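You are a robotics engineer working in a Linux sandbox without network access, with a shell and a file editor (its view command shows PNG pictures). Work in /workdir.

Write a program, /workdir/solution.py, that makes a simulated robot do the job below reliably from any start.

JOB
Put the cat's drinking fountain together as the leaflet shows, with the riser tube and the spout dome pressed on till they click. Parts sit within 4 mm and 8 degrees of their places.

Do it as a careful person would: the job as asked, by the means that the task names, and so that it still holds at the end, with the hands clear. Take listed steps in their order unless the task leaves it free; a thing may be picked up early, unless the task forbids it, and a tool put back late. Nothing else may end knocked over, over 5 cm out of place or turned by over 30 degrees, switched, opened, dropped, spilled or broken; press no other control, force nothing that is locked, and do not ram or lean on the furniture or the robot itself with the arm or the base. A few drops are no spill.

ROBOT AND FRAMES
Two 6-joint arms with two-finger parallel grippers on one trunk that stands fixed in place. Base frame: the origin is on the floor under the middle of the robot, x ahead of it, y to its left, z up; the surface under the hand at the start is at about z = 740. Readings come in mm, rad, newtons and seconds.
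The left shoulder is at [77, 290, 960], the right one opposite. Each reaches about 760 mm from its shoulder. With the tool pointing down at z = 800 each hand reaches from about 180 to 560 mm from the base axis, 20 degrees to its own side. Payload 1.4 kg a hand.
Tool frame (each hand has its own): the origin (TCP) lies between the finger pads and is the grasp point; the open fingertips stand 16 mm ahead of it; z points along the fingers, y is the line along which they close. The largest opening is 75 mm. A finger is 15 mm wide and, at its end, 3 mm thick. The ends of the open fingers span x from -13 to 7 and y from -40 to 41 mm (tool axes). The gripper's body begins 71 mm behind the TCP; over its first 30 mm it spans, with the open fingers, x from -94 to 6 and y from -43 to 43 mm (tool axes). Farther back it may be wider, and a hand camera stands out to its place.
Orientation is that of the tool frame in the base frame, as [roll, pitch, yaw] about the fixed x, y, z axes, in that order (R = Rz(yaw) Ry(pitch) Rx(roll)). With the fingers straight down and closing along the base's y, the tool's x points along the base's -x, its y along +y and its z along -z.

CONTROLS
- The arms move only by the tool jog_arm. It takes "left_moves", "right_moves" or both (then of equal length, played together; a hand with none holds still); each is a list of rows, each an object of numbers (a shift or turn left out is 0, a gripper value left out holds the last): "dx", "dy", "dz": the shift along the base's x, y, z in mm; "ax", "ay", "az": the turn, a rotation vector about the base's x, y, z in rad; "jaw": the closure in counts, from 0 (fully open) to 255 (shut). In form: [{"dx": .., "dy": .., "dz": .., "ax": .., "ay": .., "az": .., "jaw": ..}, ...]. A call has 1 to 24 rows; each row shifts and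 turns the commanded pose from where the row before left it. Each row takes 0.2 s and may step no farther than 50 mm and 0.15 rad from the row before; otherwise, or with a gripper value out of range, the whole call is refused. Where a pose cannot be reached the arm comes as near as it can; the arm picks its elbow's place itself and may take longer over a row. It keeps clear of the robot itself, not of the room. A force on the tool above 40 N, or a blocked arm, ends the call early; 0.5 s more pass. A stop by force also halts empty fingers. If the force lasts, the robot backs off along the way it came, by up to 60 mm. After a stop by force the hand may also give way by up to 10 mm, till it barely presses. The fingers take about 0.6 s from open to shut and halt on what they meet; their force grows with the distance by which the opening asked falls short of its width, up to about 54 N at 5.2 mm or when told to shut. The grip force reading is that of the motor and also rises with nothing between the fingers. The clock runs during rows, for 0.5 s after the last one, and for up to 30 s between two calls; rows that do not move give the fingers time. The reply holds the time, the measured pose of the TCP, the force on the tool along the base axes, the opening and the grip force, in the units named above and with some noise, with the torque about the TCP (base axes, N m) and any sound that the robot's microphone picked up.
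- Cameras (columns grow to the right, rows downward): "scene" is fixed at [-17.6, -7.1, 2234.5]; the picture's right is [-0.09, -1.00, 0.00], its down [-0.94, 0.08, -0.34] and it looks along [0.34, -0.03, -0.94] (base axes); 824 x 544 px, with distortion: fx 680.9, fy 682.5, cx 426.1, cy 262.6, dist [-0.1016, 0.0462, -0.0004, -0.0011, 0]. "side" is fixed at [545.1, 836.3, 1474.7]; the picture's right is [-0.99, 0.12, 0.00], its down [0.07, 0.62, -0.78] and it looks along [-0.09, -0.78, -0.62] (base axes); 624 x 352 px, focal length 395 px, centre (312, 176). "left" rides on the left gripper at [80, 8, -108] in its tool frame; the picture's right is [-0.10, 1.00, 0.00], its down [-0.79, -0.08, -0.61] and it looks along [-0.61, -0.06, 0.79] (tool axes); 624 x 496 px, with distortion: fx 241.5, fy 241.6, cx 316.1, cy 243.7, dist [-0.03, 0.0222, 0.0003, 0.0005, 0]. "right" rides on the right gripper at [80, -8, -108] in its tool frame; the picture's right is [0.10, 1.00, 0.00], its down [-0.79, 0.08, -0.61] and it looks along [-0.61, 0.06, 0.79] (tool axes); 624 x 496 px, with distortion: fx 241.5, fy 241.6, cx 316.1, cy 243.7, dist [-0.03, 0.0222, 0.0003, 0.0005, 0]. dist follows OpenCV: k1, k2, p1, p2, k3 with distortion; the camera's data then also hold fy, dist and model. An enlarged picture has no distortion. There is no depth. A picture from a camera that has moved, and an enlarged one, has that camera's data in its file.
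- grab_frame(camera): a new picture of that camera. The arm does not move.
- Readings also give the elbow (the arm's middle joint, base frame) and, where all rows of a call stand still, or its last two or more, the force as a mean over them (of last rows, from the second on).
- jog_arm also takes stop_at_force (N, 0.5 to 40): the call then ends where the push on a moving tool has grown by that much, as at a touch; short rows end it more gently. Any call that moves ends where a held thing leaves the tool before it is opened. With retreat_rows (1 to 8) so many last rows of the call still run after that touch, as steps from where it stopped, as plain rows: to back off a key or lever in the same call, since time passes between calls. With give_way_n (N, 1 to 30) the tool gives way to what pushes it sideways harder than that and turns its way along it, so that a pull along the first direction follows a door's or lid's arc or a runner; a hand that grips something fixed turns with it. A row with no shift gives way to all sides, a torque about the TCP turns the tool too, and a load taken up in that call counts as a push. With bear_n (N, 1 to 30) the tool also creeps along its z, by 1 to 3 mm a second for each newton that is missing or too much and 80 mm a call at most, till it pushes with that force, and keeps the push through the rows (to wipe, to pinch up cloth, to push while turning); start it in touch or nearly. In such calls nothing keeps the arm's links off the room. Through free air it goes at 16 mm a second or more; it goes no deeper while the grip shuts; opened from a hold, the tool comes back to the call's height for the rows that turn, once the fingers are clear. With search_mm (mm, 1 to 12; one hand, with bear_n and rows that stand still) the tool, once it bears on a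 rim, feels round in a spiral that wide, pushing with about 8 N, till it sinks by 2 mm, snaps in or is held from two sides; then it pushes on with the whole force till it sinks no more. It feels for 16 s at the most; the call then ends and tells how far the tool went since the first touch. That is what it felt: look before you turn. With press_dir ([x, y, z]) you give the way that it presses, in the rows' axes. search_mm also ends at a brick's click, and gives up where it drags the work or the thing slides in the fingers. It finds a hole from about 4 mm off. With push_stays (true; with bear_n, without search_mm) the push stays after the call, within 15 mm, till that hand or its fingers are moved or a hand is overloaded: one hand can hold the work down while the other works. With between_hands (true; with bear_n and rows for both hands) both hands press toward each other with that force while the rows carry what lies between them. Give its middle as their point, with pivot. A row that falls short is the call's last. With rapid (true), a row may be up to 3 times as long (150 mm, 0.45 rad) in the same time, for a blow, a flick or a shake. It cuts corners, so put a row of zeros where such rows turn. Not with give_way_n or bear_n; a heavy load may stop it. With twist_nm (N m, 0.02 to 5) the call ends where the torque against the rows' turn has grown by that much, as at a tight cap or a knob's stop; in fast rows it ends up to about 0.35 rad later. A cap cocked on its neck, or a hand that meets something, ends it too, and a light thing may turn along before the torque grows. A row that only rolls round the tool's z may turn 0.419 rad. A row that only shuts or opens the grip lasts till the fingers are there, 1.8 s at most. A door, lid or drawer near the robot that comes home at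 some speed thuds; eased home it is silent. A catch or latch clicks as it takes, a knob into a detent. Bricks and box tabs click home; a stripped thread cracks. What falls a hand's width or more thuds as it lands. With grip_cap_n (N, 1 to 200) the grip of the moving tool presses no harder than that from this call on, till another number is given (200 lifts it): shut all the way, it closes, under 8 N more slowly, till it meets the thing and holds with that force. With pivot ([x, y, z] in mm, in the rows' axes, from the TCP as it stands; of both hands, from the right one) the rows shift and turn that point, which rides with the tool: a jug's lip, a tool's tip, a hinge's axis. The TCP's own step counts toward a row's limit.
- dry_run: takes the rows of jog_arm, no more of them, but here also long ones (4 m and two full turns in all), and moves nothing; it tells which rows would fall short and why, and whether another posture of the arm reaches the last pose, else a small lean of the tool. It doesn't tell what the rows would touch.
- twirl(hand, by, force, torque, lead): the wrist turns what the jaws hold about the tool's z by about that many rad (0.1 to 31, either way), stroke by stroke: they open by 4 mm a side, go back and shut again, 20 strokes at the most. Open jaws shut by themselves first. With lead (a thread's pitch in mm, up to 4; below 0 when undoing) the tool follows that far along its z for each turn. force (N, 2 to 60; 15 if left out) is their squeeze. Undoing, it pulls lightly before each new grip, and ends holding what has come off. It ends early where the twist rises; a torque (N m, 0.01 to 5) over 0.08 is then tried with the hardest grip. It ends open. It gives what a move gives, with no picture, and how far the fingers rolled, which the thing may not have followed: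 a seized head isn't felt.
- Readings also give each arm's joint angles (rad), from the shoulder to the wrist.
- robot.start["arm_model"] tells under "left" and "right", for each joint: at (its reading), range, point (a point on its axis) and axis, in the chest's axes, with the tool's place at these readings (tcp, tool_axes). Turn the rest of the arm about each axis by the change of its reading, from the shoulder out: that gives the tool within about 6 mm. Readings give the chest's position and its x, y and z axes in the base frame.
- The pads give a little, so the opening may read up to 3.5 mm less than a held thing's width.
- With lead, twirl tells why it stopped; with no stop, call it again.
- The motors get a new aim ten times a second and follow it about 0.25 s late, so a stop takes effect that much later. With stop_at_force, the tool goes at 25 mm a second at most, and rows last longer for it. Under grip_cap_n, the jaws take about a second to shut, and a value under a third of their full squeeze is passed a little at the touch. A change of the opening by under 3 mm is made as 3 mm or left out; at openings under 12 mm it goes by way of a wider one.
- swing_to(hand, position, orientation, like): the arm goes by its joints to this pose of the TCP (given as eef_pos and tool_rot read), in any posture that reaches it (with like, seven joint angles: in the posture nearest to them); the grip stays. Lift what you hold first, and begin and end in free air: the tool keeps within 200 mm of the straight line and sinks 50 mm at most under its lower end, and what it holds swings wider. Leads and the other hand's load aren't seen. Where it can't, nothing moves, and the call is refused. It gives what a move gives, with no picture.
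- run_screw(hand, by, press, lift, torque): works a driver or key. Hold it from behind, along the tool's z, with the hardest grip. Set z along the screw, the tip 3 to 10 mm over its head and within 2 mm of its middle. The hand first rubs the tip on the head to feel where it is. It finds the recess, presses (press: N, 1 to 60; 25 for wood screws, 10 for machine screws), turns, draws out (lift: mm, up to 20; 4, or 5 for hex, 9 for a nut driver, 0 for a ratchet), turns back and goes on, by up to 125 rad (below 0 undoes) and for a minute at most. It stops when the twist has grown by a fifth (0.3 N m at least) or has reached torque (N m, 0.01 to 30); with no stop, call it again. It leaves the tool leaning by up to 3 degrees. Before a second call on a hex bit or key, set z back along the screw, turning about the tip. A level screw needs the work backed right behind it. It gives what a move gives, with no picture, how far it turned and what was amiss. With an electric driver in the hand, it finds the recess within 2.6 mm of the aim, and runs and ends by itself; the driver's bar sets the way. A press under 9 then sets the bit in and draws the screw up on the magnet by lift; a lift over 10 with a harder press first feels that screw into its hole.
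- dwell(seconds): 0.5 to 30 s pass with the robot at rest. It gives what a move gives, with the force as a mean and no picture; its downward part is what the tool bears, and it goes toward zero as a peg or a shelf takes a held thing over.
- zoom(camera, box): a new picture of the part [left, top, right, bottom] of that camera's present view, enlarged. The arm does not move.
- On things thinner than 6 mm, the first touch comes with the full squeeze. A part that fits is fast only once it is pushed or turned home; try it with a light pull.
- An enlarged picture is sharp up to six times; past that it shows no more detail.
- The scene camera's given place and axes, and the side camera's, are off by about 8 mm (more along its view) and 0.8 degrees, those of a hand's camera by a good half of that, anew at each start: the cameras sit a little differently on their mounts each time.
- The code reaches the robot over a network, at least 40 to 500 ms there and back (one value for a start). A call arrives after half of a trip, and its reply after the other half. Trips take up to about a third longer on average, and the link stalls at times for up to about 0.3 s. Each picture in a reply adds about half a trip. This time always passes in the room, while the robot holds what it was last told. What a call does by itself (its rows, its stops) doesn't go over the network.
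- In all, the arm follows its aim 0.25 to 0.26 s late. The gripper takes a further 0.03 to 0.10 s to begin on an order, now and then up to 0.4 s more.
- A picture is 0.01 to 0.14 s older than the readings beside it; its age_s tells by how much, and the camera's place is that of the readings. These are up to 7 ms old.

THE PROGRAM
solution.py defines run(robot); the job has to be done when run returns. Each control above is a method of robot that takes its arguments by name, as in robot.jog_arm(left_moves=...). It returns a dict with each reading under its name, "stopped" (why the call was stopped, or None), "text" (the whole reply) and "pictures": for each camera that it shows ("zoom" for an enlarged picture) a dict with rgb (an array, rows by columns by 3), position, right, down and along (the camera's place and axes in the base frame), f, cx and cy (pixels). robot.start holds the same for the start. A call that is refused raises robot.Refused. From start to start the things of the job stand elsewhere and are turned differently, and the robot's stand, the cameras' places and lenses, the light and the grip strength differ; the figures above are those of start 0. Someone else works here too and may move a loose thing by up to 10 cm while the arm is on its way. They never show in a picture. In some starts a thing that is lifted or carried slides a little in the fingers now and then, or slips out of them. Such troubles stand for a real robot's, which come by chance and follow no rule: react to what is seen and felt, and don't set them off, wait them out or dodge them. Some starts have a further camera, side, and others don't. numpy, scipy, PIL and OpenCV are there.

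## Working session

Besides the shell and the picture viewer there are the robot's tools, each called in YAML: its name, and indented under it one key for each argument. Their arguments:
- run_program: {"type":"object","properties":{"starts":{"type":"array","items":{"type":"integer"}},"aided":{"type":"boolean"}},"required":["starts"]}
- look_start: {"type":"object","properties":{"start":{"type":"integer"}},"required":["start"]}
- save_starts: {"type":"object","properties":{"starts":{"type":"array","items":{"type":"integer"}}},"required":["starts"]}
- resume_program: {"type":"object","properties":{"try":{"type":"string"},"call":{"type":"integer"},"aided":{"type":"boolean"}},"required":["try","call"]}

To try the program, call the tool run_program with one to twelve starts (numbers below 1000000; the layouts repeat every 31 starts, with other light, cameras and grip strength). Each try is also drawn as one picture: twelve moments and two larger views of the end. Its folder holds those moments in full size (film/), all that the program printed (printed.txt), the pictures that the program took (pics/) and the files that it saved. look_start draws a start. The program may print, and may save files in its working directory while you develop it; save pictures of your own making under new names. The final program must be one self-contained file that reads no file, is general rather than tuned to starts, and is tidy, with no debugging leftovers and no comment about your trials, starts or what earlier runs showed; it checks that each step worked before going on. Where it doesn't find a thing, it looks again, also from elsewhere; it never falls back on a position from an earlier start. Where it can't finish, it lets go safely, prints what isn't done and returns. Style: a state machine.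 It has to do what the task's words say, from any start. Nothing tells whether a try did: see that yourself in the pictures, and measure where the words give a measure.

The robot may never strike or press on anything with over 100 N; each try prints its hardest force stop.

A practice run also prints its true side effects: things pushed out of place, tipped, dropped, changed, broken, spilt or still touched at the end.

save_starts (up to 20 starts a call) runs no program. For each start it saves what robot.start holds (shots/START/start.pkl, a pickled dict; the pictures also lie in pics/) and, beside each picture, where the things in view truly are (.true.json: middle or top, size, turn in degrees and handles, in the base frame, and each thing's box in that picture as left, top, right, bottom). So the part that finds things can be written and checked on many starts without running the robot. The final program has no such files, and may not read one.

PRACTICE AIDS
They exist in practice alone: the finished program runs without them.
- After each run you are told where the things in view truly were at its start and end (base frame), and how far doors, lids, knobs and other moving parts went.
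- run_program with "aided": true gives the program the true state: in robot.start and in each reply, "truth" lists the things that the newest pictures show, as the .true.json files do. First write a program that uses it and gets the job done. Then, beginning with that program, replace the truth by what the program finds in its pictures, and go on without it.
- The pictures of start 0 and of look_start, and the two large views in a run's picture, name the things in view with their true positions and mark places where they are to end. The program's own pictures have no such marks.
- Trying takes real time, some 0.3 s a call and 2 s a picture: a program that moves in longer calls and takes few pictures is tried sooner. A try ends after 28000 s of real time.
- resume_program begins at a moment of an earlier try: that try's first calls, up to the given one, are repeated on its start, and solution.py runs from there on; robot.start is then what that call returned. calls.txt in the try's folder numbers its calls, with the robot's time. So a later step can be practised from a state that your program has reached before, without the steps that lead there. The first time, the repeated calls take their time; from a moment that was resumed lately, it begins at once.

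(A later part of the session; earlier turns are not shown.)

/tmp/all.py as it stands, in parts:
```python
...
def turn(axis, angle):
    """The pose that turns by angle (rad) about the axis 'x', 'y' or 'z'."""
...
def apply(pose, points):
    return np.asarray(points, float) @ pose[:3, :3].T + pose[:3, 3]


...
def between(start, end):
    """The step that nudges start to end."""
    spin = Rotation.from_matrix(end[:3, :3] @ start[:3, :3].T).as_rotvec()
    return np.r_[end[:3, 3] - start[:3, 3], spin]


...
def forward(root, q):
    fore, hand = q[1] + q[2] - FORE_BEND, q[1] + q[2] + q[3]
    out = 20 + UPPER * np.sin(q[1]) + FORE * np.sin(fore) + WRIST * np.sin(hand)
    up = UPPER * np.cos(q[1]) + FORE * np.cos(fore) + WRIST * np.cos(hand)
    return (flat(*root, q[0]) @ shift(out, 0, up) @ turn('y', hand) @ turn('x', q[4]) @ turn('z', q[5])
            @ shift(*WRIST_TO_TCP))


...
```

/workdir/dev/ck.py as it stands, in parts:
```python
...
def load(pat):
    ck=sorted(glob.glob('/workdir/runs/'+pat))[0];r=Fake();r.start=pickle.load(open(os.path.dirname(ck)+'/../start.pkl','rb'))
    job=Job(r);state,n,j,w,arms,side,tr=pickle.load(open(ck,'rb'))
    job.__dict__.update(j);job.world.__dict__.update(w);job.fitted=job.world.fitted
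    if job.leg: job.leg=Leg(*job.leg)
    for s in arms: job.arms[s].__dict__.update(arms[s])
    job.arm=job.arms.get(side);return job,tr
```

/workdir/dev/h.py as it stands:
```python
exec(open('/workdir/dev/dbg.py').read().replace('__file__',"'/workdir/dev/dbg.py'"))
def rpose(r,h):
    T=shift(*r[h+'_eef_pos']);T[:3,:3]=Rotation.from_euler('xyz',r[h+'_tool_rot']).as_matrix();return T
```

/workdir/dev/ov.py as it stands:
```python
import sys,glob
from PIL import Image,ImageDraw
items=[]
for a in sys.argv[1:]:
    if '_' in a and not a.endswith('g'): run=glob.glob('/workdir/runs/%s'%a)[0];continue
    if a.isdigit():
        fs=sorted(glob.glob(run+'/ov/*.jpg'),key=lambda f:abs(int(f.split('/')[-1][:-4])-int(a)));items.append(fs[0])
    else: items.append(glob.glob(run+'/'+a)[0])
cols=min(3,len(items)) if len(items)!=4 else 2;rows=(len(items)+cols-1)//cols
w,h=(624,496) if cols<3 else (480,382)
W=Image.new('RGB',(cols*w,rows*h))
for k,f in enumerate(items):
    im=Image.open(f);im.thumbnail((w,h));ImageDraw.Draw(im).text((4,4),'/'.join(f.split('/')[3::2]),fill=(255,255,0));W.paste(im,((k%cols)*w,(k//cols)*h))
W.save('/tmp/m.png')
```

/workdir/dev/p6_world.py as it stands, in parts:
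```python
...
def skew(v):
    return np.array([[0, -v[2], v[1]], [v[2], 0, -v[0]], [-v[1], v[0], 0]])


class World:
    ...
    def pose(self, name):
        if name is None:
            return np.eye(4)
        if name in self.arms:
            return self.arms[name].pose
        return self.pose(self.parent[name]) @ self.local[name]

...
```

View /tmp/m.png

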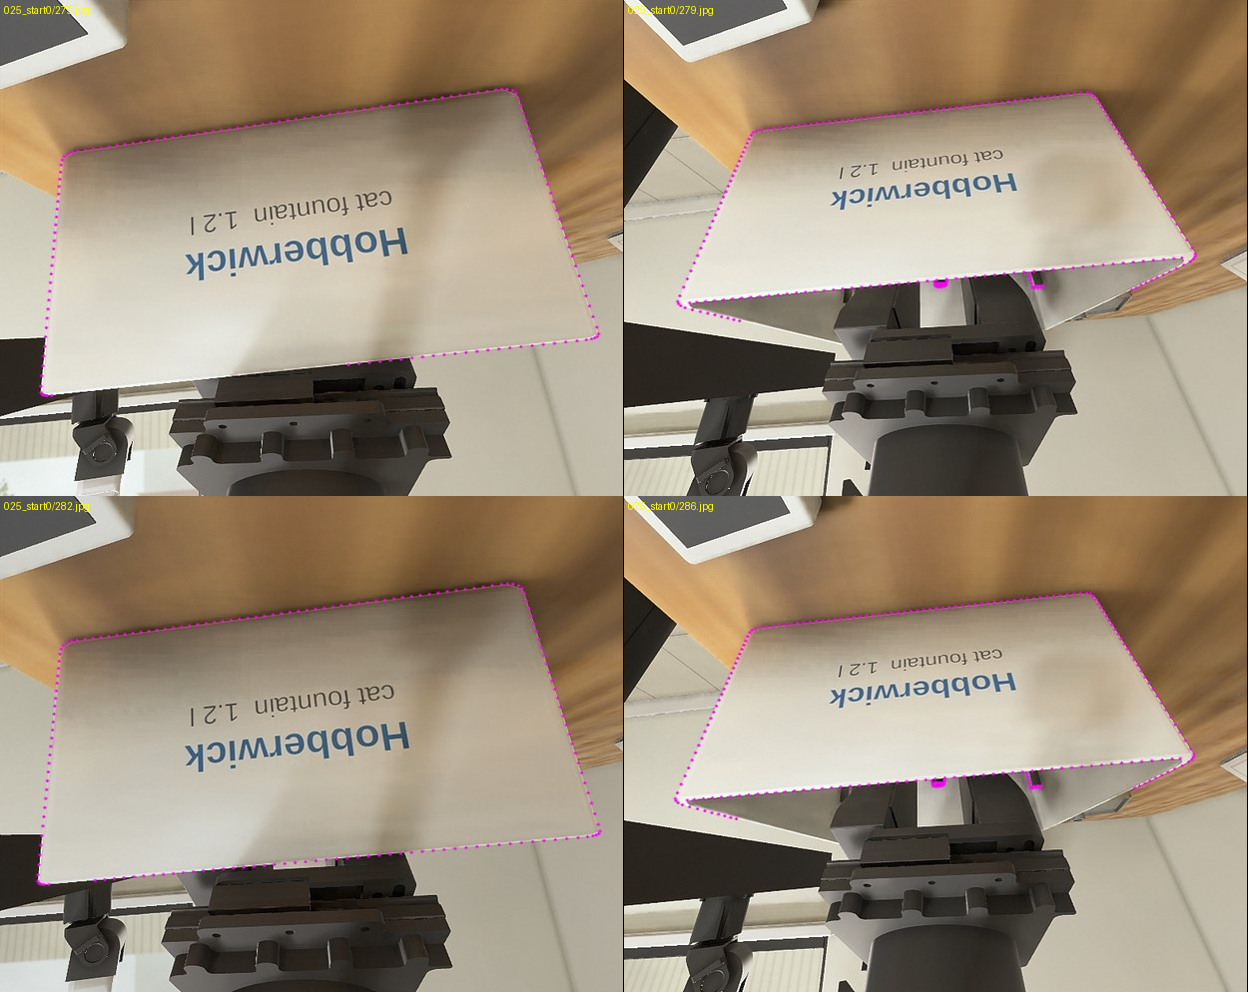

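```bash
cd /workdir; cat dev/off.py dev/kin.py dev/ck.py dev/dbg.py; ls runs/025_start0 runs/025_start0/pics | head -30; head -5 runs/025_start0/calls.txt | cut -c1-300
```

```text
"""Offline world from a saved start with the true places."""
exec(open('/workdir/dev/h.py').read())
LEAF={0:(862,21,-78),2:(850,263,-90),4:(862,240,-84),5:(847,193,-101),6:(801,197,-87),7:(835,239,-97),8:(802,-40,-86),10:(749,203,-86),12:(773,144,-99),14:(783,-63,-97),15:(877,6,-100),16:(795,20,-86),17:(839,60,-92),18:(714,-8,-81)}
import time
class Fake:
    class Refused(Exception): pass
    def __init__(s,n): s.start=pickle.load(open(f'/workdir/shots/{n}/start.pkl','rb'))
def truth(n):
    T={}
    for f in glob.glob(f'/workdir/shots/{n}/pics/*.true.json'):
        for t in json.load(open(f))['things']: T[SHORT[t['name']]]=t
    return T
def world_of(n):
    w=World(Fake(n));T=truth(n)
    for k,t in T.items():
        if k in SHAPES: w.put(k,None,tpose(t),spread(1,1))
    if 'leaflet' not in T and 'leaflet' in SHAPES:
        x,y,a=LEAF.get(n,(860,50,-90));w.put('leaflet',None,flat(x,y,740,rad(a)),spread(1,1))
    w.table=w.corners(w.things())[:,:2]
    return w
import numpy as np
from scipy.spatial.transform import Rotation as Rot
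np.set_printoptions(precision=2,suppress=True,linewidth=170)
ROOT={'left':np.array([60.,300.,960.]),'right':np.array([60.,-300.,960.])}
L1,L2,BEND=264.0,np.hypot(60,245),np.arctan2(60,245)
def rx(a): c,s=np.cos(a),np.sin(a); return np.array([[1,0,0],[0,c,-s],[0,s,c]])
def ry(a): c,s=np.cos(a),np.sin(a); return np.array([[c,0,s],[0,1,0],[-s,0,c]])
def rz(a): c,s=np.cos(a),np.sin(a); return np.array([[c,-s,0],[s,c,0],[0,0,1]])
def fk(side,q):
    B=rz(q[0]);f=q[1]+q[2];t=f+q[3]
    w=np.array([20+L1*np.sin(q[1])+L2*np.sin(f-BEND)+74*np.sin(t),0,L1*np.cos(q[1])+L2*np.cos(f-BEND)+74*np.cos(t)])
    R=B@ry(t)@rx(q[4])@rz(q[5])
    return ROOT[side]+B@w+R@[44,0,166.3],R
def ik(side,p,R):
    w=p-R@[44,0,166.3]-ROOT[side]
    a1=np.arctan2(w[1],w[0]);M=rz(-a1)@R
    a5=-np.arcsin(M[1,2]);t=np.arctan2(M[0,2],M[2,2])%(2*np.pi);a6=np.arctan2(M[1,0],M[1,1])
    r=np.hypot(w[0],w[1])-20-74*np.sin(t);z=w[2]-74*np.cos(t)
    d=np.hypot(r,z);e=np.arccos(np.clip((d*d-L1*L1-L2*L2)/(2*L1*L2),-1,1))
    q2=np.arctan2(r,z)-np.arctan2(L2*np.sin(e),L1+L2*np.cos(e));q3=e+BEND
    return np.array([a1,q2,q3,t-q2-q3,a5,a6])
def pose(r,s): return np.array(r[s+'_eef_pos']),Rot.from_euler('xyz',r[s+'_tool_rot']).as_matrix()
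def joints(r,s):
    q=r[s+'_joint angles'];g=1 if s=='right' else -1
    return np.array([g*q[0],q[1],q[3],q[4],g*(q[5]-np.pi/2),g*q[6]])
def down(yaw,tilt=0): return rz(np.radians(yaw))@ry(np.radians(180-tilt))
exec(open('/workdir/dev/h.py').read())
class Fake:
    class Refused(Exception): pass
def load(pat):
    ck=sorted(glob.glob('/workdir/runs/'+pat))[0];r=Fake();r.start=pickle.load(open(os.path.dirname(ck)+'/../start.pkl','rb'))
    job=Job(r);state,n,j,w,arms,side,tr=pickle.load(open(ck,'rb'))
    job.__dict__.update(j);job.world.__dict__.update(w);job.fitted=job.world.fitted
    if job.leg: job.leg=Leg(*job.leg)
    for s in arms: job.arms[s].__dict__.update(arms[s])
    job.arm=job.arms.get(side);return job,tr
import os,pickle,glob,json
from PIL import Image
D=os.path.dirname(os.path.abspath(__file__))
for _f in sorted(glob.glob(D+'/p[0-9]*.py')): exec(compile(open(_f).read(),_f,'exec'))
import sys; sys.path.insert(0,D)
from mont import mont
np.set_printoptions(precision=2,suppress=True,linewidth=170)
SHORT={'fountain tank':'tank','fountain pump':'pump','foam block':'foam','pump cover':'cover','filter deck':'deck','carbon filter':'filter','drinking plate':'plate','riser tube':'riser','spout dome':'dome','drying stand':'stand','leaflet':'leaflet'}
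def tpose(t): return flat(t['centre'][0],t['centre'][1],t['foot_top_z'][0],rad(t['yaw']))
def overlay(view,items,screen=None,img=None,k=1):
    im=view.rgb.copy() if img is None else img
    if k!=1: im=cv2.resize(im,None,fx=k,fy=k,interpolation=cv2.INTER_CUBIC)
    for n,(sh,T) in enumerate(items):
        sc=[apply(o[1],o[0].faces) for m,o in enumerate(items) if m!=n]+([screen] if screen is not None else [])
        e=Edges(view,sh,T,np.concatenate(sc) if sc else None,5000)
        for u in (e.place(T)[0]+0.5)*k-0.5: cv2.circle(im,tuple(np.round(u*16).astype(int)),14,[(255,0,255),(255,0,0),(0,255,0),(0,255,255)][n%4],-1,cv2.LINE_AA,4)
    return im
def rectify(view,T,z,hx,hy,k=5,at=(0,0),grid=10):
    X,Y=np.meshgrid(np.arange(-hx,hx,1/k)+at[0],-np.arange(-hy,hy,1/k)+at[1])
    u=view.project(apply(T,np.dstack([X,Y,np.full(X.shape,z)]))).astype(np.float32)
    im=cv2.remap(view.rgb,u[...,0],u[...,1],cv2.INTER_CUBIC)
    for gx in range(-200,201,grid):
        for gy in range(-200,201,grid):
            c=(int((gx-at[0]+hx)*k),int((hy-gy+at[1])*k));cv2.circle(im,c,2 if gx==0 or gy==0 else 1,(255,0,0),-1)
    return im
runs/025_start0:
calls.txt
ck
film
film.png
joints.txt
log.txt
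ov
pics
printed.txt
solution.py
start.pkl

runs/025_start0/pics:
000_left.json
000_left.png
000_right.json
000_right.png
000_scene.json
000_scene.png
000_side.json
000_side.png
002_zoom.json
002_zoom.png
004_zoom.json
004_zoom.png
006_zoom.json
006_zoom.png
009_zoom.json
009_zoom.png
1 1.2 s jog_arm
2 1.4 s zoom
3 3.2 s jog_arm
4 3.3 s zoom
5 4.6 s jog_arm
```

```bash
mkdir -p /tmp/e && cd /workdir && cat > /tmp/e/err.py <<'E'
exec(open('/workdir/dev/h.py').read())
def data(run):
    out={'left':[],'right':[]};last={}
    for f in sorted(glob.glob('/workdir/runs/%s/ck/*.pkl'%run)):
        state,n,j,w,arms,side,tr=pickle.load(open(f,'rb'))
        a=arms[side]
        if state in('take','carry','line_up','fit','accept','inspect','choose') and a['travel'].max()<1e-3 and last.get(side)!=n and 'tank' in w['local']:
            last[side]=n;ax=np.kron(np.eye(2),turn('z',a['q'][0])[:3,:3])
            out[side].append((a['root'],a['q'],ax@a['error'],a['load'][0],state,n))
    return out
def jac(root,q):
    T=forward(root,q);return np.array([between(T,forward(root,q+1e-5*e))/1e-5 for e in np.eye(6)]).T
def grav(root,q):
    # torque of a point mass at the hand and at the elbow
    def h(q):
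        T=forward(root,q);return apply(T,(-40,0,-110))[2]*1.0+0.9*UPPER*np.cos(q[1])+0.3*FORE*np.cos(q[1]+q[2]-FORE_BEND)
    return np.array([(h(q+1e-5*e)-h(q))/1e-5 for e in np.eye(6)])
W=np.r_[np.ones(3),np.full(3,200.)]
def design(kind,root,q):
    T=forward(root,q);J=jac(root,q);R=T[:3,:3];cols=[]
    if 's' in kind: cols.append(np.kron(np.eye(2),turn('z',q[0])[:3,:3])*np.r_[5,5,5,.05,.05,.05])
    if 'j' in kind: cols.append(J*0.03)
    if 'g' in kind: cols.append((J*grav(root,q))[:,1:5]*1e-4)
    if 'k' in kind: cols.append((J*np.tanh(grav(root,q)/5))[:,3:5]*0.02)
    if 't' in kind: cols.append(np.kron(np.eye(2),R)*np.r_[3,3,3,.01,.01,.01])
    if 'b' in kind: cols.append(np.block([[np.eye(3),-skew(T[:3,3]-(450,0,740))],[np.zeros((3,3)),np.eye(3)]])*np.r_[5,5,5,.01,.01,.01])
    return np.hstack(cols)
for run in sys.argv[1:]:
  for side,rows in data(run).items():
    if len(rows)<10: continue
    y=np.concatenate([r[2]*W for r in rows]);print(run,side,len(rows))
    for kind in('s','sb','jb','jbt','jgb','jgbt','jgkbt'):
        A=np.vstack([design(kind,r[0],r[1])*W[:,None] for r in rows])
        x=np.linalg.solve(A.T@A+np.eye(A.shape[1]),A.T@y);res=(y-A@x).reshape(-1,6)/W
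        print('  %-6s'%kind,np.r_[res[:,:3].std(0),deg(res[:,3:].std(0))],deg(x[:6]*.03) if kind[0]=='j' else '', x[6:10] if 'g' in kind else '')
E
OMP_NUM_THREADS=1 python /tmp/e/err.py 025_start6 025_start15 025_start18 025_start0
```

```text
025_start6 left 24
  s      [2.75 2.87 1.71 0.42 0.58 0.31]  
  sb     [2.94 2.05 1.26 0.38 0.59 0.31]  
  jb     [2.25 2.11 0.65 0.22 0.28 0.18] [ 0.75  0.98  1.2  -0.11  1.14  2.97] 
  jbt    [1.98 1.9  0.56 0.18 0.2  0.19] [ 0.73  1.15  0.97 -0.12  0.98  2.64] 
  jgb    [2.13 1.93 0.52 0.23 0.31 0.18] [ 0.72  0.53  1.17 -0.13  1.02  2.96] [-0.08 -0.08  0.04 -2.77]
  jgbt   [1.85 1.8  0.55 0.19 0.25 0.18] [0.73 0.85 0.82 0.03 0.9  2.68] [-0.04 -0.11  1.32 -1.04]
  jgkbt  [1.76 1.74 0.56 0.2  0.24 0.19] [ 0.72  0.86  0.81 -0.15  0.87  2.64] [-0.03 -0.09  2.39 -1.01]
025_start6 right 11
  s      [3.87 2.34 2.91 0.19 0.21 0.21]  
  sb     [2.74 1.45 1.75 0.41 0.17 0.21]  
  jb     [2.24 1.65 1.11 0.16 0.15 0.2 ] [ 0.15  1.16  1.38  1.27 -0.61 -0.45] 
  jbt    [2.21 1.49 1.12 0.16 0.15 0.2 ] [ 0.14  1.3   1.33  1.17 -0.67 -0.39] 
  jgb    [2.23 1.59 0.89 0.15 0.13 0.2 ] [ 0.14  2.17  0.62  0.98 -0.62 -0.47] [ 0.19 -0.31 -0.64 -0.27]
  jgbt   [2.14 1.51 0.89 0.15 0.14 0.2 ] [ 0.14  2.52  0.64  1.01 -0.78 -0.41] [ 0.23 -0.21 -0.61  0.04]
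  jgkbt  [2.15 1.49 0.89 0.16 0.14 0.19] [ 0.13  2.5   0.65  0.69 -0.83 -0.42] [ 0.22 -0.2  -0.6   0.01]
025_start15 right 41
  s      [4.43 4.34 2.75 0.48 0.69 0.72]  
  sb     [4.54 2.19 2.01 0.51 0.7  0.72]  
  jb     [4.02 2.06 1.6  0.37 0.37 0.54] [-1.77  0.46  1.2   2.11 -2.79  3.33] 
  jbt    [4.   1.95 1.62 0.33 0.37 0.54] [-1.75  0.65  1.    2.19 -2.78  3.  ] 
  jgb    [4.02 2.   1.63 0.37 0.35 0.54] [-1.75 -0.35  1.5   2.28 -2.74  3.33] [-0.13  0.14 -0.42  0.11]
  jgbt   [4.   1.94 1.64 0.31 0.35 0.54] [-1.74  0.09  1.34  2.3  -2.75  3.01] [-0.09  0.17 -0.8  -0.5 ]
  jgkbt  [3.85 1.86 1.65 0.32 0.42 0.54] [-1.75  0.1   1.08  2.19 -2.71  2.99] [-0.1   0.1  -0.26  0.69]
025_start18 left 20
  s      [2.92 3.38 2.83 0.97 1.33 0.54]  
  sb     [2.14 2.46 2.71 1.01 1.3  0.54]  
  jb     [2.03 2.41 1.82 0.84 1.3  0.85] [-0.16 -0.12  0.98  1.43 -2.27  2.02] 
  jbt    [1.82 2.39 1.8  0.86 1.27 0.85] [-0.14  0.19  0.52  1.81 -2.18  1.83] 
  jgb    [1.6  2.39 2.02 0.92 1.06 0.87] [-0.17 -1.5  -0.51  2.16 -2.39  2.07] [-0.21 -0.91  3.74 -0.46]
  jgbt   [1.62 2.29 1.96 0.94 1.03 0.86] [-0.19 -0.87 -0.79  2.22 -2.41  1.86] [-0.14 -0.84  4.1  -0.34]
  jgkbt  [1.32 2.08 2.16 0.97 0.86 0.85] [-0.17 -0.51 -0.64  2.07 -2.35  1.88] [-0.04 -0.53  6.01  0.2 ]
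025_start18 right 19
  s      [1.86 2.98 2.3  0.36 0.28 0.36]  
  sb     [1.93 2.2  1.78 0.32 0.37 0.36]  
  jb     [2.04 2.21 1.64 0.32 0.24 0.28] [ 0.4   0.27  0.64 -2.05 -0.85  1.1 ] 
  jbt    [1.71 2.28 1.31 0.28 0.23 0.28] [ 0.43  0.29  0.52 -2.19 -0.83  1.04] 
  jgb    [2.08 2.13 1.49 0.29 0.24 0.28] [ 0.44 -0.6   0.39 -2.13 -0.78  1.16] [-0.17 -0.3   0.   -0.47]
  jgbt   [1.72 2.21 1.24 0.27 0.22 0.29] [ 0.47 -0.77  0.7  -2.1  -0.71  1.07] [-0.19 -0.03  0.37 -0.43]
  jgkbt  [1.7  2.22 1.24 0.27 0.22 0.29] [ 0.47 -0.77  0.69 -2.09 -0.72  1.07] [-0.19 -0.03  0.57 -0.29]
025_start0 left 44
  s      [2.24 2.46 1.98 0.28 0.45 0.34]  
  sb     [2.2  2.34 1.91 0.27 0.45 0.34]  
  jb     [2.23 2.6  1.06 0.19 0.32 0.28] [ 0.35 -0.18  1.03  2.12 -0.85  1.6 ] 
  jbt    [2.24 2.12 0.98 0.18 0.3  0.28] [ 0.42  0.11  0.76  2.04 -0.95  1.59] 
  jgb    [2.19 2.53 0.92 0.17 0.31 0.28] [ 0.35 -1.22  0.72  2.05 -0.82  1.59] [-0.21 -0.25 -0.6  -1.97]
  jgbt   [2.22 2.11 0.9  0.17 0.3  0.28] [ 0.44 -1.03  0.63  2.04 -0.93  1.59] [-0.2  -0.21 -0.27 -0.28]
  jgkbt  [2.21 2.11 0.9  0.17 0.3  0.28] [ 0.44 -1.05  0.58  2.14 -0.91  1.59] [-0.2  -0.22 -0.43 -0.09]
```

```bash
cd /workdir; awk '/^== #207 /,/^== #223 /' runs/025_start9/log.txt | cut -c1-190 | head -5; awk '/PASS foam 8.2 True/,/^== #223 /' runs/025_start9/log.txt | cut -c1-190 | head -60
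```

```text
== #207 t=368 real=705 release foam true c=[379.0, 37.0, 760.0] yaw=44.0 tilt=3 z=[744.0, 775.0] | est [372.9  41.9 744.7] yaw 44.6 lean 0.6
  #210 move r [  0.0   0.0 101.9   0.0   0.0   0.0] -> [ 1.4  3.5  4.9  0.6 -0.5  0.0] F [ 0.1  1.1 -0.2] calls 1 
== #210 t=373 real=711 check foam 
  #211 see right tank m=0.78 sh=0.69 d=[ 0.9 -0.7  1.8  0.2 -0.1 -0.1] sd=[3.3 3.3 2.3 0.7 0.7 0.8] 0.1s
  #211 see right pump m=0.46 sh=0.90 d=[-0.1  0.0 -0.2 -0.0  0.0  0.0] sd=[0.2 0.2 0.3 0.3 0.3 0.2] 0.1s
  PASS foam 8.2 True height 0.2 -> 0.3 [-0.1 -1.0  0.1  0.5  0.4 -0.2] ([744.0, 775.0], 4)
== #206 t=366 real=703 settle foam 
  #207 move r [-0.1  1.3 -6.1 -0.5 -0.4  0.2] -> [-0.1  0.8 -6.1 -0.4 -0.1  0.1] F [-0.6 -1.   3.6] calls 1 
== #207 t=368 real=705 release foam true c=[379.0, 37.0, 760.0] yaw=44.0 tilt=3 z=[744.0, 775.0] | est [372.9  41.9 744.7] yaw 44.6 lean 0.6
  #210 move r [  0.0   0.0 101.9   0.0   0.0   0.0] -> [ 1.4  3.5  4.9  0.6 -0.5  0.0] F [ 0.1  1.1 -0.2] calls 1 
== #210 t=373 real=711 check foam 
  #211 see right tank m=0.78 sh=0.69 d=[ 0.9 -0.7  1.8  0.2 -0.1 -0.1] sd=[3.3 3.3 2.3 0.7 0.7 0.8] 0.1s
  #211 see right pump m=0.46 sh=0.90 d=[-0.1  0.0 -0.2 -0.0  0.0  0.0] sd=[0.2 0.2 0.3 0.3 0.3 0.2] 0.1s
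  #211 see right foam m=0.71 sh=0.41 d=[-4.4  6.6 -1.4 -3.3 -1.4 -0.6] sd=[1.3 1.3 1.3 1.7 1.7 1.8] 0.6s
== #211 t=373 real=714 plan foam 
== #212 t=378 real=721 approach foam 
  #214 see left tank m=0.74 sh=0.62 d=[-0.2 -4.0 -0.9 -0.9  0.6 -0.5] sd=[5.6 5.9 4.7 1.5 1.5 1.7] 0.2s
  #214 see left pump m=0.54 sh=0.74 d=[-0.0  0.1 -0.2 -0.1  0.1 -0.1] sd=[0.2 0.2 0.2 0.3 0.3 0.2] 0.1s
  #214 see left dome m=0.80 sh=0.71 d=[ 0.7  0.2 -0.7  0.1 -0.0  0.1] sd=[3.8 1.3 1.1 0.3 0.3 0.8] 0.2s
  #214 see left stand m=0.54 sh=0.52 d=[ 0.1 -0.2 -0.3  0.0 -0.0 -0.0] sd=[0.4 1.2 0.7 0.2 0.3 0.3] 0.2s
  #214 see left foam m=0.60 sh=0.41 d=[-1.8  3.3 -3.7 -2.1 -0.1 -1.3] sd=[2.6 2.5 2.2 5.8 5.1 2.2] 0.6s
  #215 move l [ -0.4   1.7 -33.0  -2.9   0.2  -1.5] -> [ 0.8 -0.8  1.4 -0.3 -0.3 -0.2] F [-1.1  0.   0.1] calls 1 
== #215 t=387 real=734 take foam true c=[242.0, -379.0, 1005.0] yaw=61.0 tilt=4 z=[989.0, 1021.0] | est [365.8  50.9 739.7] yaw 42.5 lean 5.1
  #216 see left foam m=0.65 sh=0.16 d=[-1.8  3.1 -3.2  4.9  3.4  0.4] sd=[3.2 3.9 2.5 6.7 5.5 2.6] 0.1s
  #217 move l [  0.1  -0.2 -27.4   4.6   3.1   0.2] -> [ 1.0 -1.6  0.7 -0.2  0.2 -0.3] F [-0.8  0.4  0.7] calls 1 
  #218 see left foam m=0.38 sh=0.30 d=[ 0.8 -1.3  3.3 -0.6 -1.5 -0.1] sd=[3.1 3.6 2.5 5.9 4.7 1.4] 0.3s
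  #219 left {} F [-0.8, 1.0, 0.1] op 51.1 50.7 | 
  #220 move l [ 0.0  0.0 35.0  0.0  0.0  0.0] -> [ 5.8 -4.5  9.9 -1.2 -1.4 -0.0] F [ 0.4  0.4 -5.5] calls 1 
  #221 see left foam m=0.29 sh=0.34 d=[ 0.3 -0.3  0.2  0.3 -0.1 -0.2] sd=[1.3 1.3 1.1 1.5 1.5 1.5] 0.4s
== #221 t=392 real=746 carry foam true c=[242.0, -378.0, 1005.0] yaw=61.0 tilt=4 z=[989.0, 1021.0] | est [359.1  57.4 763.9] yaw 43.1 lean 2.5
  #223 see left tank m=0.03 sh=0.81 d=[-0.9 -0.7 -1.9 -0.1  0.4  0.6] sd=[3.4 3.7 2.8 1.0 1.0 1.0] 1.0s
  #223 see left pump m=0.10 sh=0.85 d=[-1.3  1.5 -0.1  0.1  0.2  0.3] sd=[3.3 3.7 2.8 1.0 1.0 1.0] 0.6s
  #223 see left foam m=0.18 sh=0.51 d=[ 0.3 -0.3  0.4  0.3 -0.1 -0.2] sd=[1.7 1.7 1.5 2.0 2.0 2.0] 0.8s
!! setback not where expected: tank, foam
== #223 t=394 real=754 recover foam true c=[242.0, -378.0, 1005.0] yaw=61.0 tilt=4 z=[989.0, 1021.0] | est [368.9  46.5 831.3] yaw 44.5 lean 1.6
```

```bash
cd /workdir; grep -n -B22 -m1 'hidden from' runs/025_start4/log.txt | cut -c1-190; echo; grep -B14 -A12 -m1 'fell short' runs/025_start13/log.txt | cut -c1-190; echo;  grep -B14 -A22 -m1 'fell short' runs/025_start19/log.txt | cut -c1-190
```

```text
151-  #97 see left tank m=0.84 sh=0.47 d=[ 0.8 -0.5  0.2  0.3 -0.1  0.1] sd=[3.1 3.9 2.9 0.9 0.9 0.9] 0.2s
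152-  #97 see left pump m=0.67 sh=0.65 d=[-0.2  0.1 -0.1  0.2 -0.0 -0.0] sd=[0.4 0.4 0.5 0.6 0.6 0.8] 0.1s
153-  #98 move l [-0.6 -1.9 -5.6 -0.6  0.5  0.1] -> [ 0.1 -0.6  0.9 -0.0 -0.0 -0.3] F [-1.8  1.1 -0.7] calls 1 
154-  #99 trace l  F [-2.3  0.1  0.7] calls 1 
155-  #100 see left tank m=0.78 sh=0.46 d=[-0.0  1.8 -0.7 -0.4  0.1  0.2] sd=[2.1 3.0 2.0 0.6 0.7 0.7] 0.4s
156-  #100 see left pump m=0.66 sh=0.47 d=[ 0.8  0.4  0.3  2.7 -2.2 -0.2] sd=[0.4 0.4 0.4 0.5 0.6 0.7] 0.4s
157-  PASS pump 8.2 True height -1.2 -> 1.2 [ 0.3  0.2 -0.0  2.9 -2.1 -0.5] ([744.0, 790.0], 1)
158-== #100 t=222 real=394 settle pump 
159-  #101 move l [ 0.9  1.4 -5.8 -2.9  2.1  0.5] -> [-1.0  0.1 -6.6 -0.0  0.6  0.1] F [-0.4  0.  -0.2] calls 1 
160-== #101 t=225 real=398 release pump true c=[464.0, 77.0, 768.0] yaw=149.0 tilt=3 z=[744.0, 792.0] | est [464.   77.  744.7] yaw 149.7 lean 0.6
161-  #104 move l [ 0.0  0.0 99.6  0.0  0.0  0.0] -> [ 1.7 -0.8  4.3 -0.2 -0.3  0.1] F [-1.2  0.5 -0.7] calls 1 
162-== #104 t=231 real=404 check pump 
163-  #105 see left tank m=0.81 sh=0.71 d=[-0.7  0.9  1.0 -0.0  0.0 -0.1] sd=[3.0 3.8 2.4 0.8 0.8 0.8] 0.2s
164-  #105 see left pump m=0.63 sh=0.89 d=[-0.6 -0.2 -0.3 -1.3  0.2 -0.1] sd=[1.7 1.8 1.6 2.1 2.2 2.1] 0.6s
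165-== #105 t=231 real=407 accept pump true c=[463.0, 77.0, 767.0] yaw=149.0 tilt=0 z=[744.0, 790.0] | est [463.   76.8 744.5] yaw 149.6 lean 1.3
166-== #105 t=231 real=407 choose pump true c=[463.0, 77.0, 767.0] yaw=149.0 tilt=0 z=[744.0, 790.0] | est [463.   77.3 744.2] yaw 149.7 lean 0.4
167-== #105 t=231 real=407 plan foam 
168-== #105 t=231 real=408 approach foam 
169-  #107 see left tank m=0.61 sh=0.20 d=[ 4.4 -4.1  1.6  1.5 -0.9  0.9] sd=[4.3 5.1 5.0 1.1 1.1 1.1] 0.2s
170-  #107 see left plate m=0.75 sh=0.72 d=[-1.4 -1.7  1.4 -0.2 -0.3 -0.4] sd=[2.5 2.5 2.9 0.5 0.6 0.7] 0.3s
171-  #108 move l [  2.8  -3.8 -27.5   1.4  -0.6   0.5] -> [-0.6 -0.7 -1.9  0.0  0.2 -0.1] F [-0.4  0.2  0.7] calls 1 
172-== #108 t=242 real=419 take foam true c=[614.0, 52.0, 755.0] yaw=125.0 tilt=0 z=[740.0, 770.0] | est [613.8  54.7 740.1] yaw 125.8 lean 0.1
173:!! setback hidden from the hand

  #108 see right foam m=0.55 sh=1.00 d=[ 1.0  0.1 -0.1 -0.1 -0.0 -0.1] sd=[0.7 0.7 1.2 0.4 0.5 0.4] 0.3s
  !! TRUTH moved foam [443.0, -165.0, 755.0] 89.0 -> [438.0, -164.0, 756.0] 80.0 #109
  #109 right {} F [-0.3, -0.8, 0.1] op 23.8 55.2 | 
  #110 move r [ 0.0  0.0 35.0  0.0  0.0  0.0] -> [ 2.0  0.3  1.1  0.1 -0.4 -0.1] F [ 0.5  0.  -1.2] calls 1 
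  #111 see right foam m=0.69 sh=0.72 d=[-4.6  0.9  1.3 -0.3 -3.5  0.0] sd=[1.5 1.0 1.1 1.5 1.5 1.6] 0.4s
== #111 t=200 real=392 carry foam true c=[436.0, -164.0, 789.0] yaw=80.0 tilt=0 z=[774.0, 804.0] | est [ 436.3 -167.   775.1] yaw 80.3 lean 3.4
  #113 see right tank m=0.65 sh=0.76 d=[-29.5 -24.1 -20.6  -3.3   5.1   0.2] sd=[6.0 6.3 5.0 1.6 1.6 1.6] 0.6s
  #113 see right pump m=0.25 sh=0.89 d=[ 0.1  0.9 -0.0  0.1 -0.2 -0.0] sd=[0.5 0.5 0.4 0.5 0.5 0.6] 0.0s
  #113 see right foam m=0.50 sh=0.69 d=[ 0.5 -0.1 -0.1 -0.0 -0.5  0.0] sd=[1.1 1.0 1.1 1.3 1.3 1.4] 0.3s
== #113 t=207 real=405 plan foam 
== #113 t=207 real=405 carry foam true c=[475.0, 15.0, 861.0] yaw=60.0 tilt=5 z=[845.0, 878.0] | est [480.5  12.3 843.8] yaw 60.1 lean 5.6
  !! TRUTH moved tank [450.0, 0.0, 782.0] 60.0 -> [439.0, -117.0, 782.0] 58.0 #114
  !! TRUTH moved pump [426.0, 15.0, 767.0] 60.0 -> [416.0, -102.0, 767.0] 58.0 #114
  !! TRUTH moved filter [364.0, -129.0, 749.0] -108.0 -> [336.0, -206.0, 749.0] -122.0 #114
!! setback the arm fell short
== #114 t=213 real=415 recover foam true c=[447.0, -195.0, 816.0] yaw=15.0 tilt=8 z=[799.0, 834.0] | est [ 474.5 -194.   823.6] yaw 15.2 lean 1.7
  #115 move r [ 0.0  0.0 52.0  0.0  0.0  0.0] -> [-0.2 -0.4 50.7 -0.0  0.5 -0.0] F [-2.1  1.3  0. ] calls 1 
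  #116 see right foam m=0.72 sh=0.72 d=[-0.1  0.4 -1.3  6.9  1.9  0.4] sd=[5.1 5.1 5.2 8.1 8.1 8.2] 0.2s
== #116 t=215 real=419 survey foam 
== #116 t=215 real=419 inspect foam 
== #116 t=215 real=419 choose foam true c=[447.0, -195.0, 816.0] yaw=15.0 tilt=8 z=[799.0, 834.0] | est [ 474.5 -193.4  823.6] yaw 15.5 lean 8.5
  KNOW tank true c=[439.0, -117.0, 782.0] yaw=58.0 tilt=0 z=[740.0, 825.0] | est [452.2  -4.9 740.1] yaw 60.1 lean 0.1 
  KNOW pump true c=[416.0, -102.0, 767.0] yaw=58.0 tilt=0 z=[744.0, 790.0] | est [428.3   9.1 743.9] yaw 60.2 lean 0.3 
  KNOW foam true c=[447.0, -195.0, 816.0] yaw=15.0 tilt=8 z=[799.0, 834.0] | est [ 474.5 -193.4  823.6] yaw 15.5 lean 8.5 
  KNOW cover true c=[642.0, 207.0, 760.0] yaw=-121.0 tilt=0 z=[740.0, 780.0] | est [642.6 202.7 739.9] yaw -120.5 lean 0.2 
  KNOW riser true c=[369.0, -296.0, 790.0] yaw=-96.0 tilt=0 z=[748.0, 833.0] | est [ 372.3 -302.3  748.4] yaw -0.0 lean 0.2 
  KNOW deck true c=[449.0, 291.0, 752.0] yaw=-3.0 tilt=0 z=[740.0, 764.0] | est [449.8 286.1 739.8] yaw -2.5 lean 0.1 

  #142 see left tank m=0.69 sh=0.67 d=[-3.0  1.6  0.3  0.6  0.5  0.1] sd=[3.7 4.2 3.5 1.0 1.0 1.0] 0.6s
  #142 see left pump m=0.50 sh=1.00 d=[-0.2  0.2 -0.3 -0.4 -0.1 -0.0] sd=[0.3 0.2 0.3 0.5 0.3 0.3] 0.1s
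  #142 see left foam m=0.61 sh=0.40 d=[-0.0  0.0 -0.1  0.0  0.0 -0.2] sd=[0.5 0.5 0.7 0.9 0.7 0.9] 0.1s
  #143 move l [ 5.4 -9.9  7.8  4.1  6.6  0.0] -> [ 6.1 -9.2  8.3  3.9  6.4  0.0] F [ 4.3 -0.1 12.4] calls 1 
  #145 trace l  F [ 3.4 -1.5 12.1] calls 2 
  #146 see left tank m=0.79 sh=0.59 d=[ 1.6 -1.7 -0.3  0.1 -0.3  0.1] sd=[4.4 4.8 4.1 1.2 1.2 1.2] 0.2s
  #146 see left pump m=0.60 sh=0.88 d=[-0.0  0.2 -0.2 -0.5 -0.0 -0.2] sd=[0.2 0.2 0.3 0.4 0.3 0.3] 0.1s
  #146 see left foam m=0.68 sh=0.35 d=[ 0.1 -0.0  0.0  0.0  0.1 -0.1] sd=[0.6 0.5 0.6 0.9 0.7 1.0] 0.0s
  PASS foam 8.2 False height 7.3 -> 8.0 [-3.1  8.9  7.2  1.8  0.5 -0.5] ([751.0, 783.0], 3)
  #147 move l [ 2.8 -7.7 11.0 -1.8 -0.5  0.5] -> [ 3.6 -7.9  9.4 -2.0 -0.8  0.3] F [ 3.7 -0.7  4.2] calls 1 
  #148 move l [11.9 -8.0  9.4 -1.9 15.2  0.6] -> [  7.6 -12.5  11.0   2.9   6.0   0.1] F [ 5.  -1.3 10.7] calls 1 
  #149 see left tank m=0.71 sh=0.66 d=[-2.7  1.4  0.1  0.6  0.5  0.2] sd=[4.2 4.7 3.9 1.1 1.1 1.2] 0.2s
  #149 see left pump m=0.46 sh=1.00 d=[-0.2  0.1 -0.2 -0.3 -0.0 -0.0] sd=[0.3 0.2 0.3 0.5 0.3 0.2] 0.1s
  #149 see left foam m=0.61 sh=0.41 d=[-0.1  0.1 -0.1  0.1  0.0 -0.2] sd=[0.5 0.5 0.7 1.0 0.7 0.9] 0.0s
  #150 move l [  5.3 -11.8   8.0   3.3   6.4   0.4] -> [  6.0 -10.8   7.9   3.5   6.5   0.1] F [ 6.5  0.3 16.1] calls 1 the arm fell short
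!! setback the arm fell short
== #150 t=346 real=606 recover foam true c=[450.0, 8.0, 767.0] yaw=-94.0 tilt=13 z=[749.0, 786.0] | est [451.    6.7 751.2] yaw 89.3 lean 10.1
  #151 left {} F [9.3, -0.5, 20.9] op 23.6 55.8 | left hand out of reach, approached as far as the arm can: row 2 (row 2: joint 4 at its end (1 is at the shoulder); short by 22.0 mm and 0.08
  #151 move l [ 0.0  0.0 25.3  0.0  0.0  0.0] -> [ 2.0 -1.0 27.6 -0.4 -0.5  0.1] F [ 9.3 -0.5 20.9] calls 1 
  #152 see left foam m=0.60 sh=0.43 d=[-0.1  0.5  0.4  0.9 -0.3 -0.5] sd=[5.0 5.0 5.0 8.1 8.0 8.0] 0.2s
== #152 t=348 real=610 survey foam 
== #152 t=348 real=610 inspect foam 
== #152 t=348 real=610 choose foam true c=[450.0, 8.0, 767.0] yaw=-94.0 tilt=13 z=[748.0, 785.0] | est [448.1   8.8 748.9] yaw 88.8 lean 10.0
  KNOW tank true c=[446.0, -3.0, 782.0] yaw=90.0 tilt=0 z=[740.0, 825.0] | est [449.9  -1.7 740.2] yaw 89.9 lean 0.0 
  KNOW pump true c=[417.0, -2.0, 767.0] yaw=90.0 tilt=2 z=[744.0, 791.0] | est [422.7  -1.4 743.5] yaw 90.1 lean 1.2 
  KNOW foam true c=[450.0, 8.0, 767.0] yaw=-94.0 tilt=13 z=[748.0, 785.0] | est [448.1   8.8 748.9] yaw 88.8 lean 10.0 
  KNOW cover true c=[279.0, -20.0, 760.0] yaw=-93.0 tilt=0 z=[740.0, 780.0] | est [279.2 -18.5 740. ] yaw -93.2 lean 0.2 
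  KNOW riser true c=[305.0, -225.0, 790.0] yaw=-127.0 tilt=0 z=[748.0, 833.0] | est [ 306.  -223.8  747.8] yaw 0.0 lean 0.3 
  KNOW deck true c=[516.0, 202.0, 752.0] yaw=171.0 tilt=0 z=[740.0, 764.0] | est [515.4 205.5 739.7] yaw 170.8 lean 0.1 
  KNOW filter true c=[369.0, 453.0, 749.0] yaw=-77.0 tilt=0 z=[740.0, 758.0] | est [366.8 455.2 739.9] yaw 103.2 lean 0.0 
  KNOW plate true c=[490.0, -230.0, 754.0] yaw=-19.0 tilt=0 z=[740.0, 767.0] | est [ 491.6 -227.6  739.9] yaw -19.0 lean 0.1 
  KNOW dome true c=[265.0, -313.0, 765.0] yaw=-107.0 tilt=0 z=[748.0, 782.0] | est [ 266.9 -311.6  748.8] yaw 0.0 lean 0.1 
  KNOW stand true c=[281.0, -257.0, 753.0] yaw=-127.0 tilt=0 z=[740.0, 766.0] | est [ 282.1 -256.   739.6] yaw 53.3 lean 0.2 
  KNOW leaflet true c=[743.0, 57.0, 873.0] yaw=-94.0 tilt=0 z=[740.0, 1005.0] | est [746.8  55.7 740.2] yaw -93.7 lean 0.3 
== #152 t=348 real=610 plan foam 
== #152 t=348 real=610 carry foam true c=[450.0, 8.0, 767.0] yaw=-94.0 tilt=13 z=[748.0, 785.0] | est [448.1   8.8 748.9] yaw 88.8 lean 10.0
  !! TRUTH moved tank [446.0, -3.0, 782.0] 90.0 -> [413.0, 18.0, 782.0] 90.0 #154
```

```bash
cd /workdir; grep -E '^#(10[5-9]|11[0-9]) ' runs/025_start13/joints.txt | cut -c1-220; sed -n '108,118p' runs/025_start13/calls.txt; grep -n -B3 -A3 '#112' runs/025_start13/log.txt | cut -c1-250; python dev/ov.py 025_start13 111 113 116 'film.png'; cat > /tmp/e/a.py <<'E'
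exec(open('/workdir/dev/ck.py').read())
for p in('0111_carry','0113_plan','0113_carry','0114_recover'):
    job,tr=load('025_start13/ck/%s*'%p);a=job.arm
    print(p,a.side,'q',a.q,'err',a.error,'\n',a.pose[:3,3],a.reply['right_joint angles'],a.reply['right_wrist_force'],job.leg.final,job.leg.target[:3,3],job.world.pose('tank')[:3,3]);print(a.reply['text'][-400:])
E
python /tmp/e/a.py
```

```text
#105 r follow 5 lead [ -17   62   41 -102  -19  -20] moved [-15  54  22 -86  -8 -15] lag [ -1   8  19 -16 -11  -5] sag [ 0  1 -1 -2  2 -2] F [-0.3  0.   0.1] op 64.4
#107 r follow 5 lead [   0   57   53 -105    1   -0] moved [  1  42  45 -99   2  -0] lag [-0 15  8 -6 -1 -0] sag [ 2 -2  4 -5  2 -1] F [0.4 0.  1. ] op 64.4
#109 r relax 1 lead [0 0 0 0 0 0] moved [ 0 -0  1 -2  0  0] lag [-0  0 -1  2 -0 -0] sag [ 2 -2  4 -3  2 -1] F [-0.3 -0.8  0.1] op 23.8
#110 r follow 4 lead [  0 -85 -44 115   1   0] moved [  1 -69 -33 109  -1  -2] lag [ -0 -16 -10   6   2   2] sag [ 2 -2  4 -3  2 -1] F [ 0.5  0.  -1.2] op 23.8
#112 r follow 22 lead [  282   567 -1308   882    42   647] moved [  278   572 -1271   838    33   637] lag [  4  -5 -37  44   9  10] sag [ 2 -3  3 -5  2 -1] F [ 1.1  0.9 -0.7] op 23.8
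#114 r follow 20 lead [-425 -376 1101 -561   11  375] moved [-417 -507 1052 -414  -25  368] lag [  -8  131   49 -147   36    7] sag [  1 -12   6 -14   1   0] F [-3.1  0.3 27.5] op 23.6
#115 r follow 6 lead [   0  -69 -127  183   13    0] moved [ 1 -9  8 -8  1  1] lag [  -1  -61 -135  191   12   -1] sag [  1 -12   6 -14   1   0] F [-2.1  1.3  0. ] op 23.6
#118 r follow 16 lead [ 454  296 -635  260  146 -344] moved [ 453  290 -637  256  141 -337] lag [ 0  6  2  5  5 -7] sag [  1 -12   6 -14   1   0] F [1.4 1.7 1.5] op 23.8
108 196.9 s zoom
109 199.1 s jog_arm
110 200.5 s jog_arm
111 200.6 s zoom
112 206.6 s jog_arm
113 206.7 s zoom
114 213.2 s jog_arm
115 215.1 s jog_arm
116 215.2 s zoom
117 217.1 s swing_to
118 221.4 s jog_arm
0111_carry right q [0.32 0.69 1.62 0.71 0.09 0.53] err [-2.82  2.75  4.12 -0.01 -0.06  0.05] 
 [ 433.53 -166.6   802.83] [0.321, 0.688, 0.0, 1.625, 0.712, 1.667, 0.527] [0.5, 0.0, -1.2] True [454.42  -5.79 744.14] [450.5   -2.57 740.11]
, 0.148, 2.932]
right_wrist_force: [0.5, 0.0, -1.2]
right_torque: [0.02, -0.02, 0.01]
right_opening: 23.8
right_finger_force: 55.2
right_joint angles: [0.321, 0.688, 0.0, 1.625, 0.712, 1.667, 0.527]
right_elbow: [237.9, -241.0, 1164.0]
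right joints allow a turn about the tool's z of: [1.571, -2.618]
chest position: [-0.0, -0.0, 960.0]
chest axes: [[1.0, 0.0, 0.0], [0.0, 1.0, 0.0], [0.0, 0.0, 1.0]]
0113_plan right q [0.6  1.27 0.33 1.56 0.13 1.17] err [23.5   3.4  25.05 -0.02 -0.17  0.05] 
 [476.95  11.46 871.66] [0.599, 1.269, 0.0, 0.335, 1.562, 1.698, 1.166] [1.1, 0.9, -0.7] True [454.42  -5.79 744.14] [452.15  -4.9  740.1 ]
.07, 0.108, 2.581]
right_wrist_force: [1.1, 0.9, -0.7]
right_torque: [-0.03, 0.02, 0.03]
right_opening: 23.8
right_finger_force: 55.1
right_joint angles: [0.599, 1.269, 0.0, 0.335, 1.562, 1.698, 1.166]
right_elbow: [284.9, -146.8, 1039.1]
right joints allow a turn about the tool's z of: [0.873, 0.0]
chest position: [-0.0, -0.0, 960.0]
chest axes: [[1.0, 0.0, 0.0], [0.0, 1.0, 0.0], [0.0, 0.0, 1.0]]
0113_carry right q [0.6  1.27 0.33 1.56 0.13 1.17] err [23.5   3.4  25.05 -0.02 -0.17  0.05] 
 [476.95  11.46 871.66] [0.599, 1.269, 0.0, 0.335, 1.562, 1.698, 1.166] [1.1, 0.9, -0.7] False [ 475. -200.  740.] [452.15  -4.9  740.1 ]
.07, 0.108, 2.581]
right_wrist_force: [1.1, 0.9, -0.7]
right_torque: [-0.03, 0.02, 0.03]
right_opening: 23.8
right_finger_force: 55.1
right_joint angles: [0.599, 1.269, 0.0, 0.335, 1.562, 1.698, 1.166]
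right_elbow: [284.9, -146.8, 1039.1]
right joints allow a turn about the tool's z of: [0.873, 0.0]
chest position: [-0.0, -0.0, 960.0]
chest axes: [[1.0, 0.0, 0.0], [0.0, 1.0, 0.0], [0.0, 0.0, 1.0]]
0114_recover right q [0.18 0.77 1.38 1.15 0.1  1.53] err [23.5   3.4  25.05 -0.02 -0.17  0.05] 
 [ 473.7  -193.51  851.65] [0.182, 0.766, 0.0, 1.379, 1.148, 1.674, 1.534] [-3.1, 0.3, 27.5] False [ 475. -200.  740.] [452.15  -4.9  740.1 ]
right_wrist_force: [-3.1, 0.3, 27.5]
right_torque: [-0.37, -0.26, -0.13]
right_opening: 23.6
right_finger_force: 54.2
right_joint angles: [0.182, 0.766, 0.0, 1.379, 1.148, 1.674, 1.534]
right_elbow: [260.1, -263.0, 1150.1]
right joints allow a turn about the tool's z of: [0.349, -3.665]
chest position: [-0.5, 0.2, 960.0]
chest axes: [[1.0, 0.0, 0.0005], [0.0, 1.0, -0.0002], [-0.0005, 0.0002, 1.0]]
```

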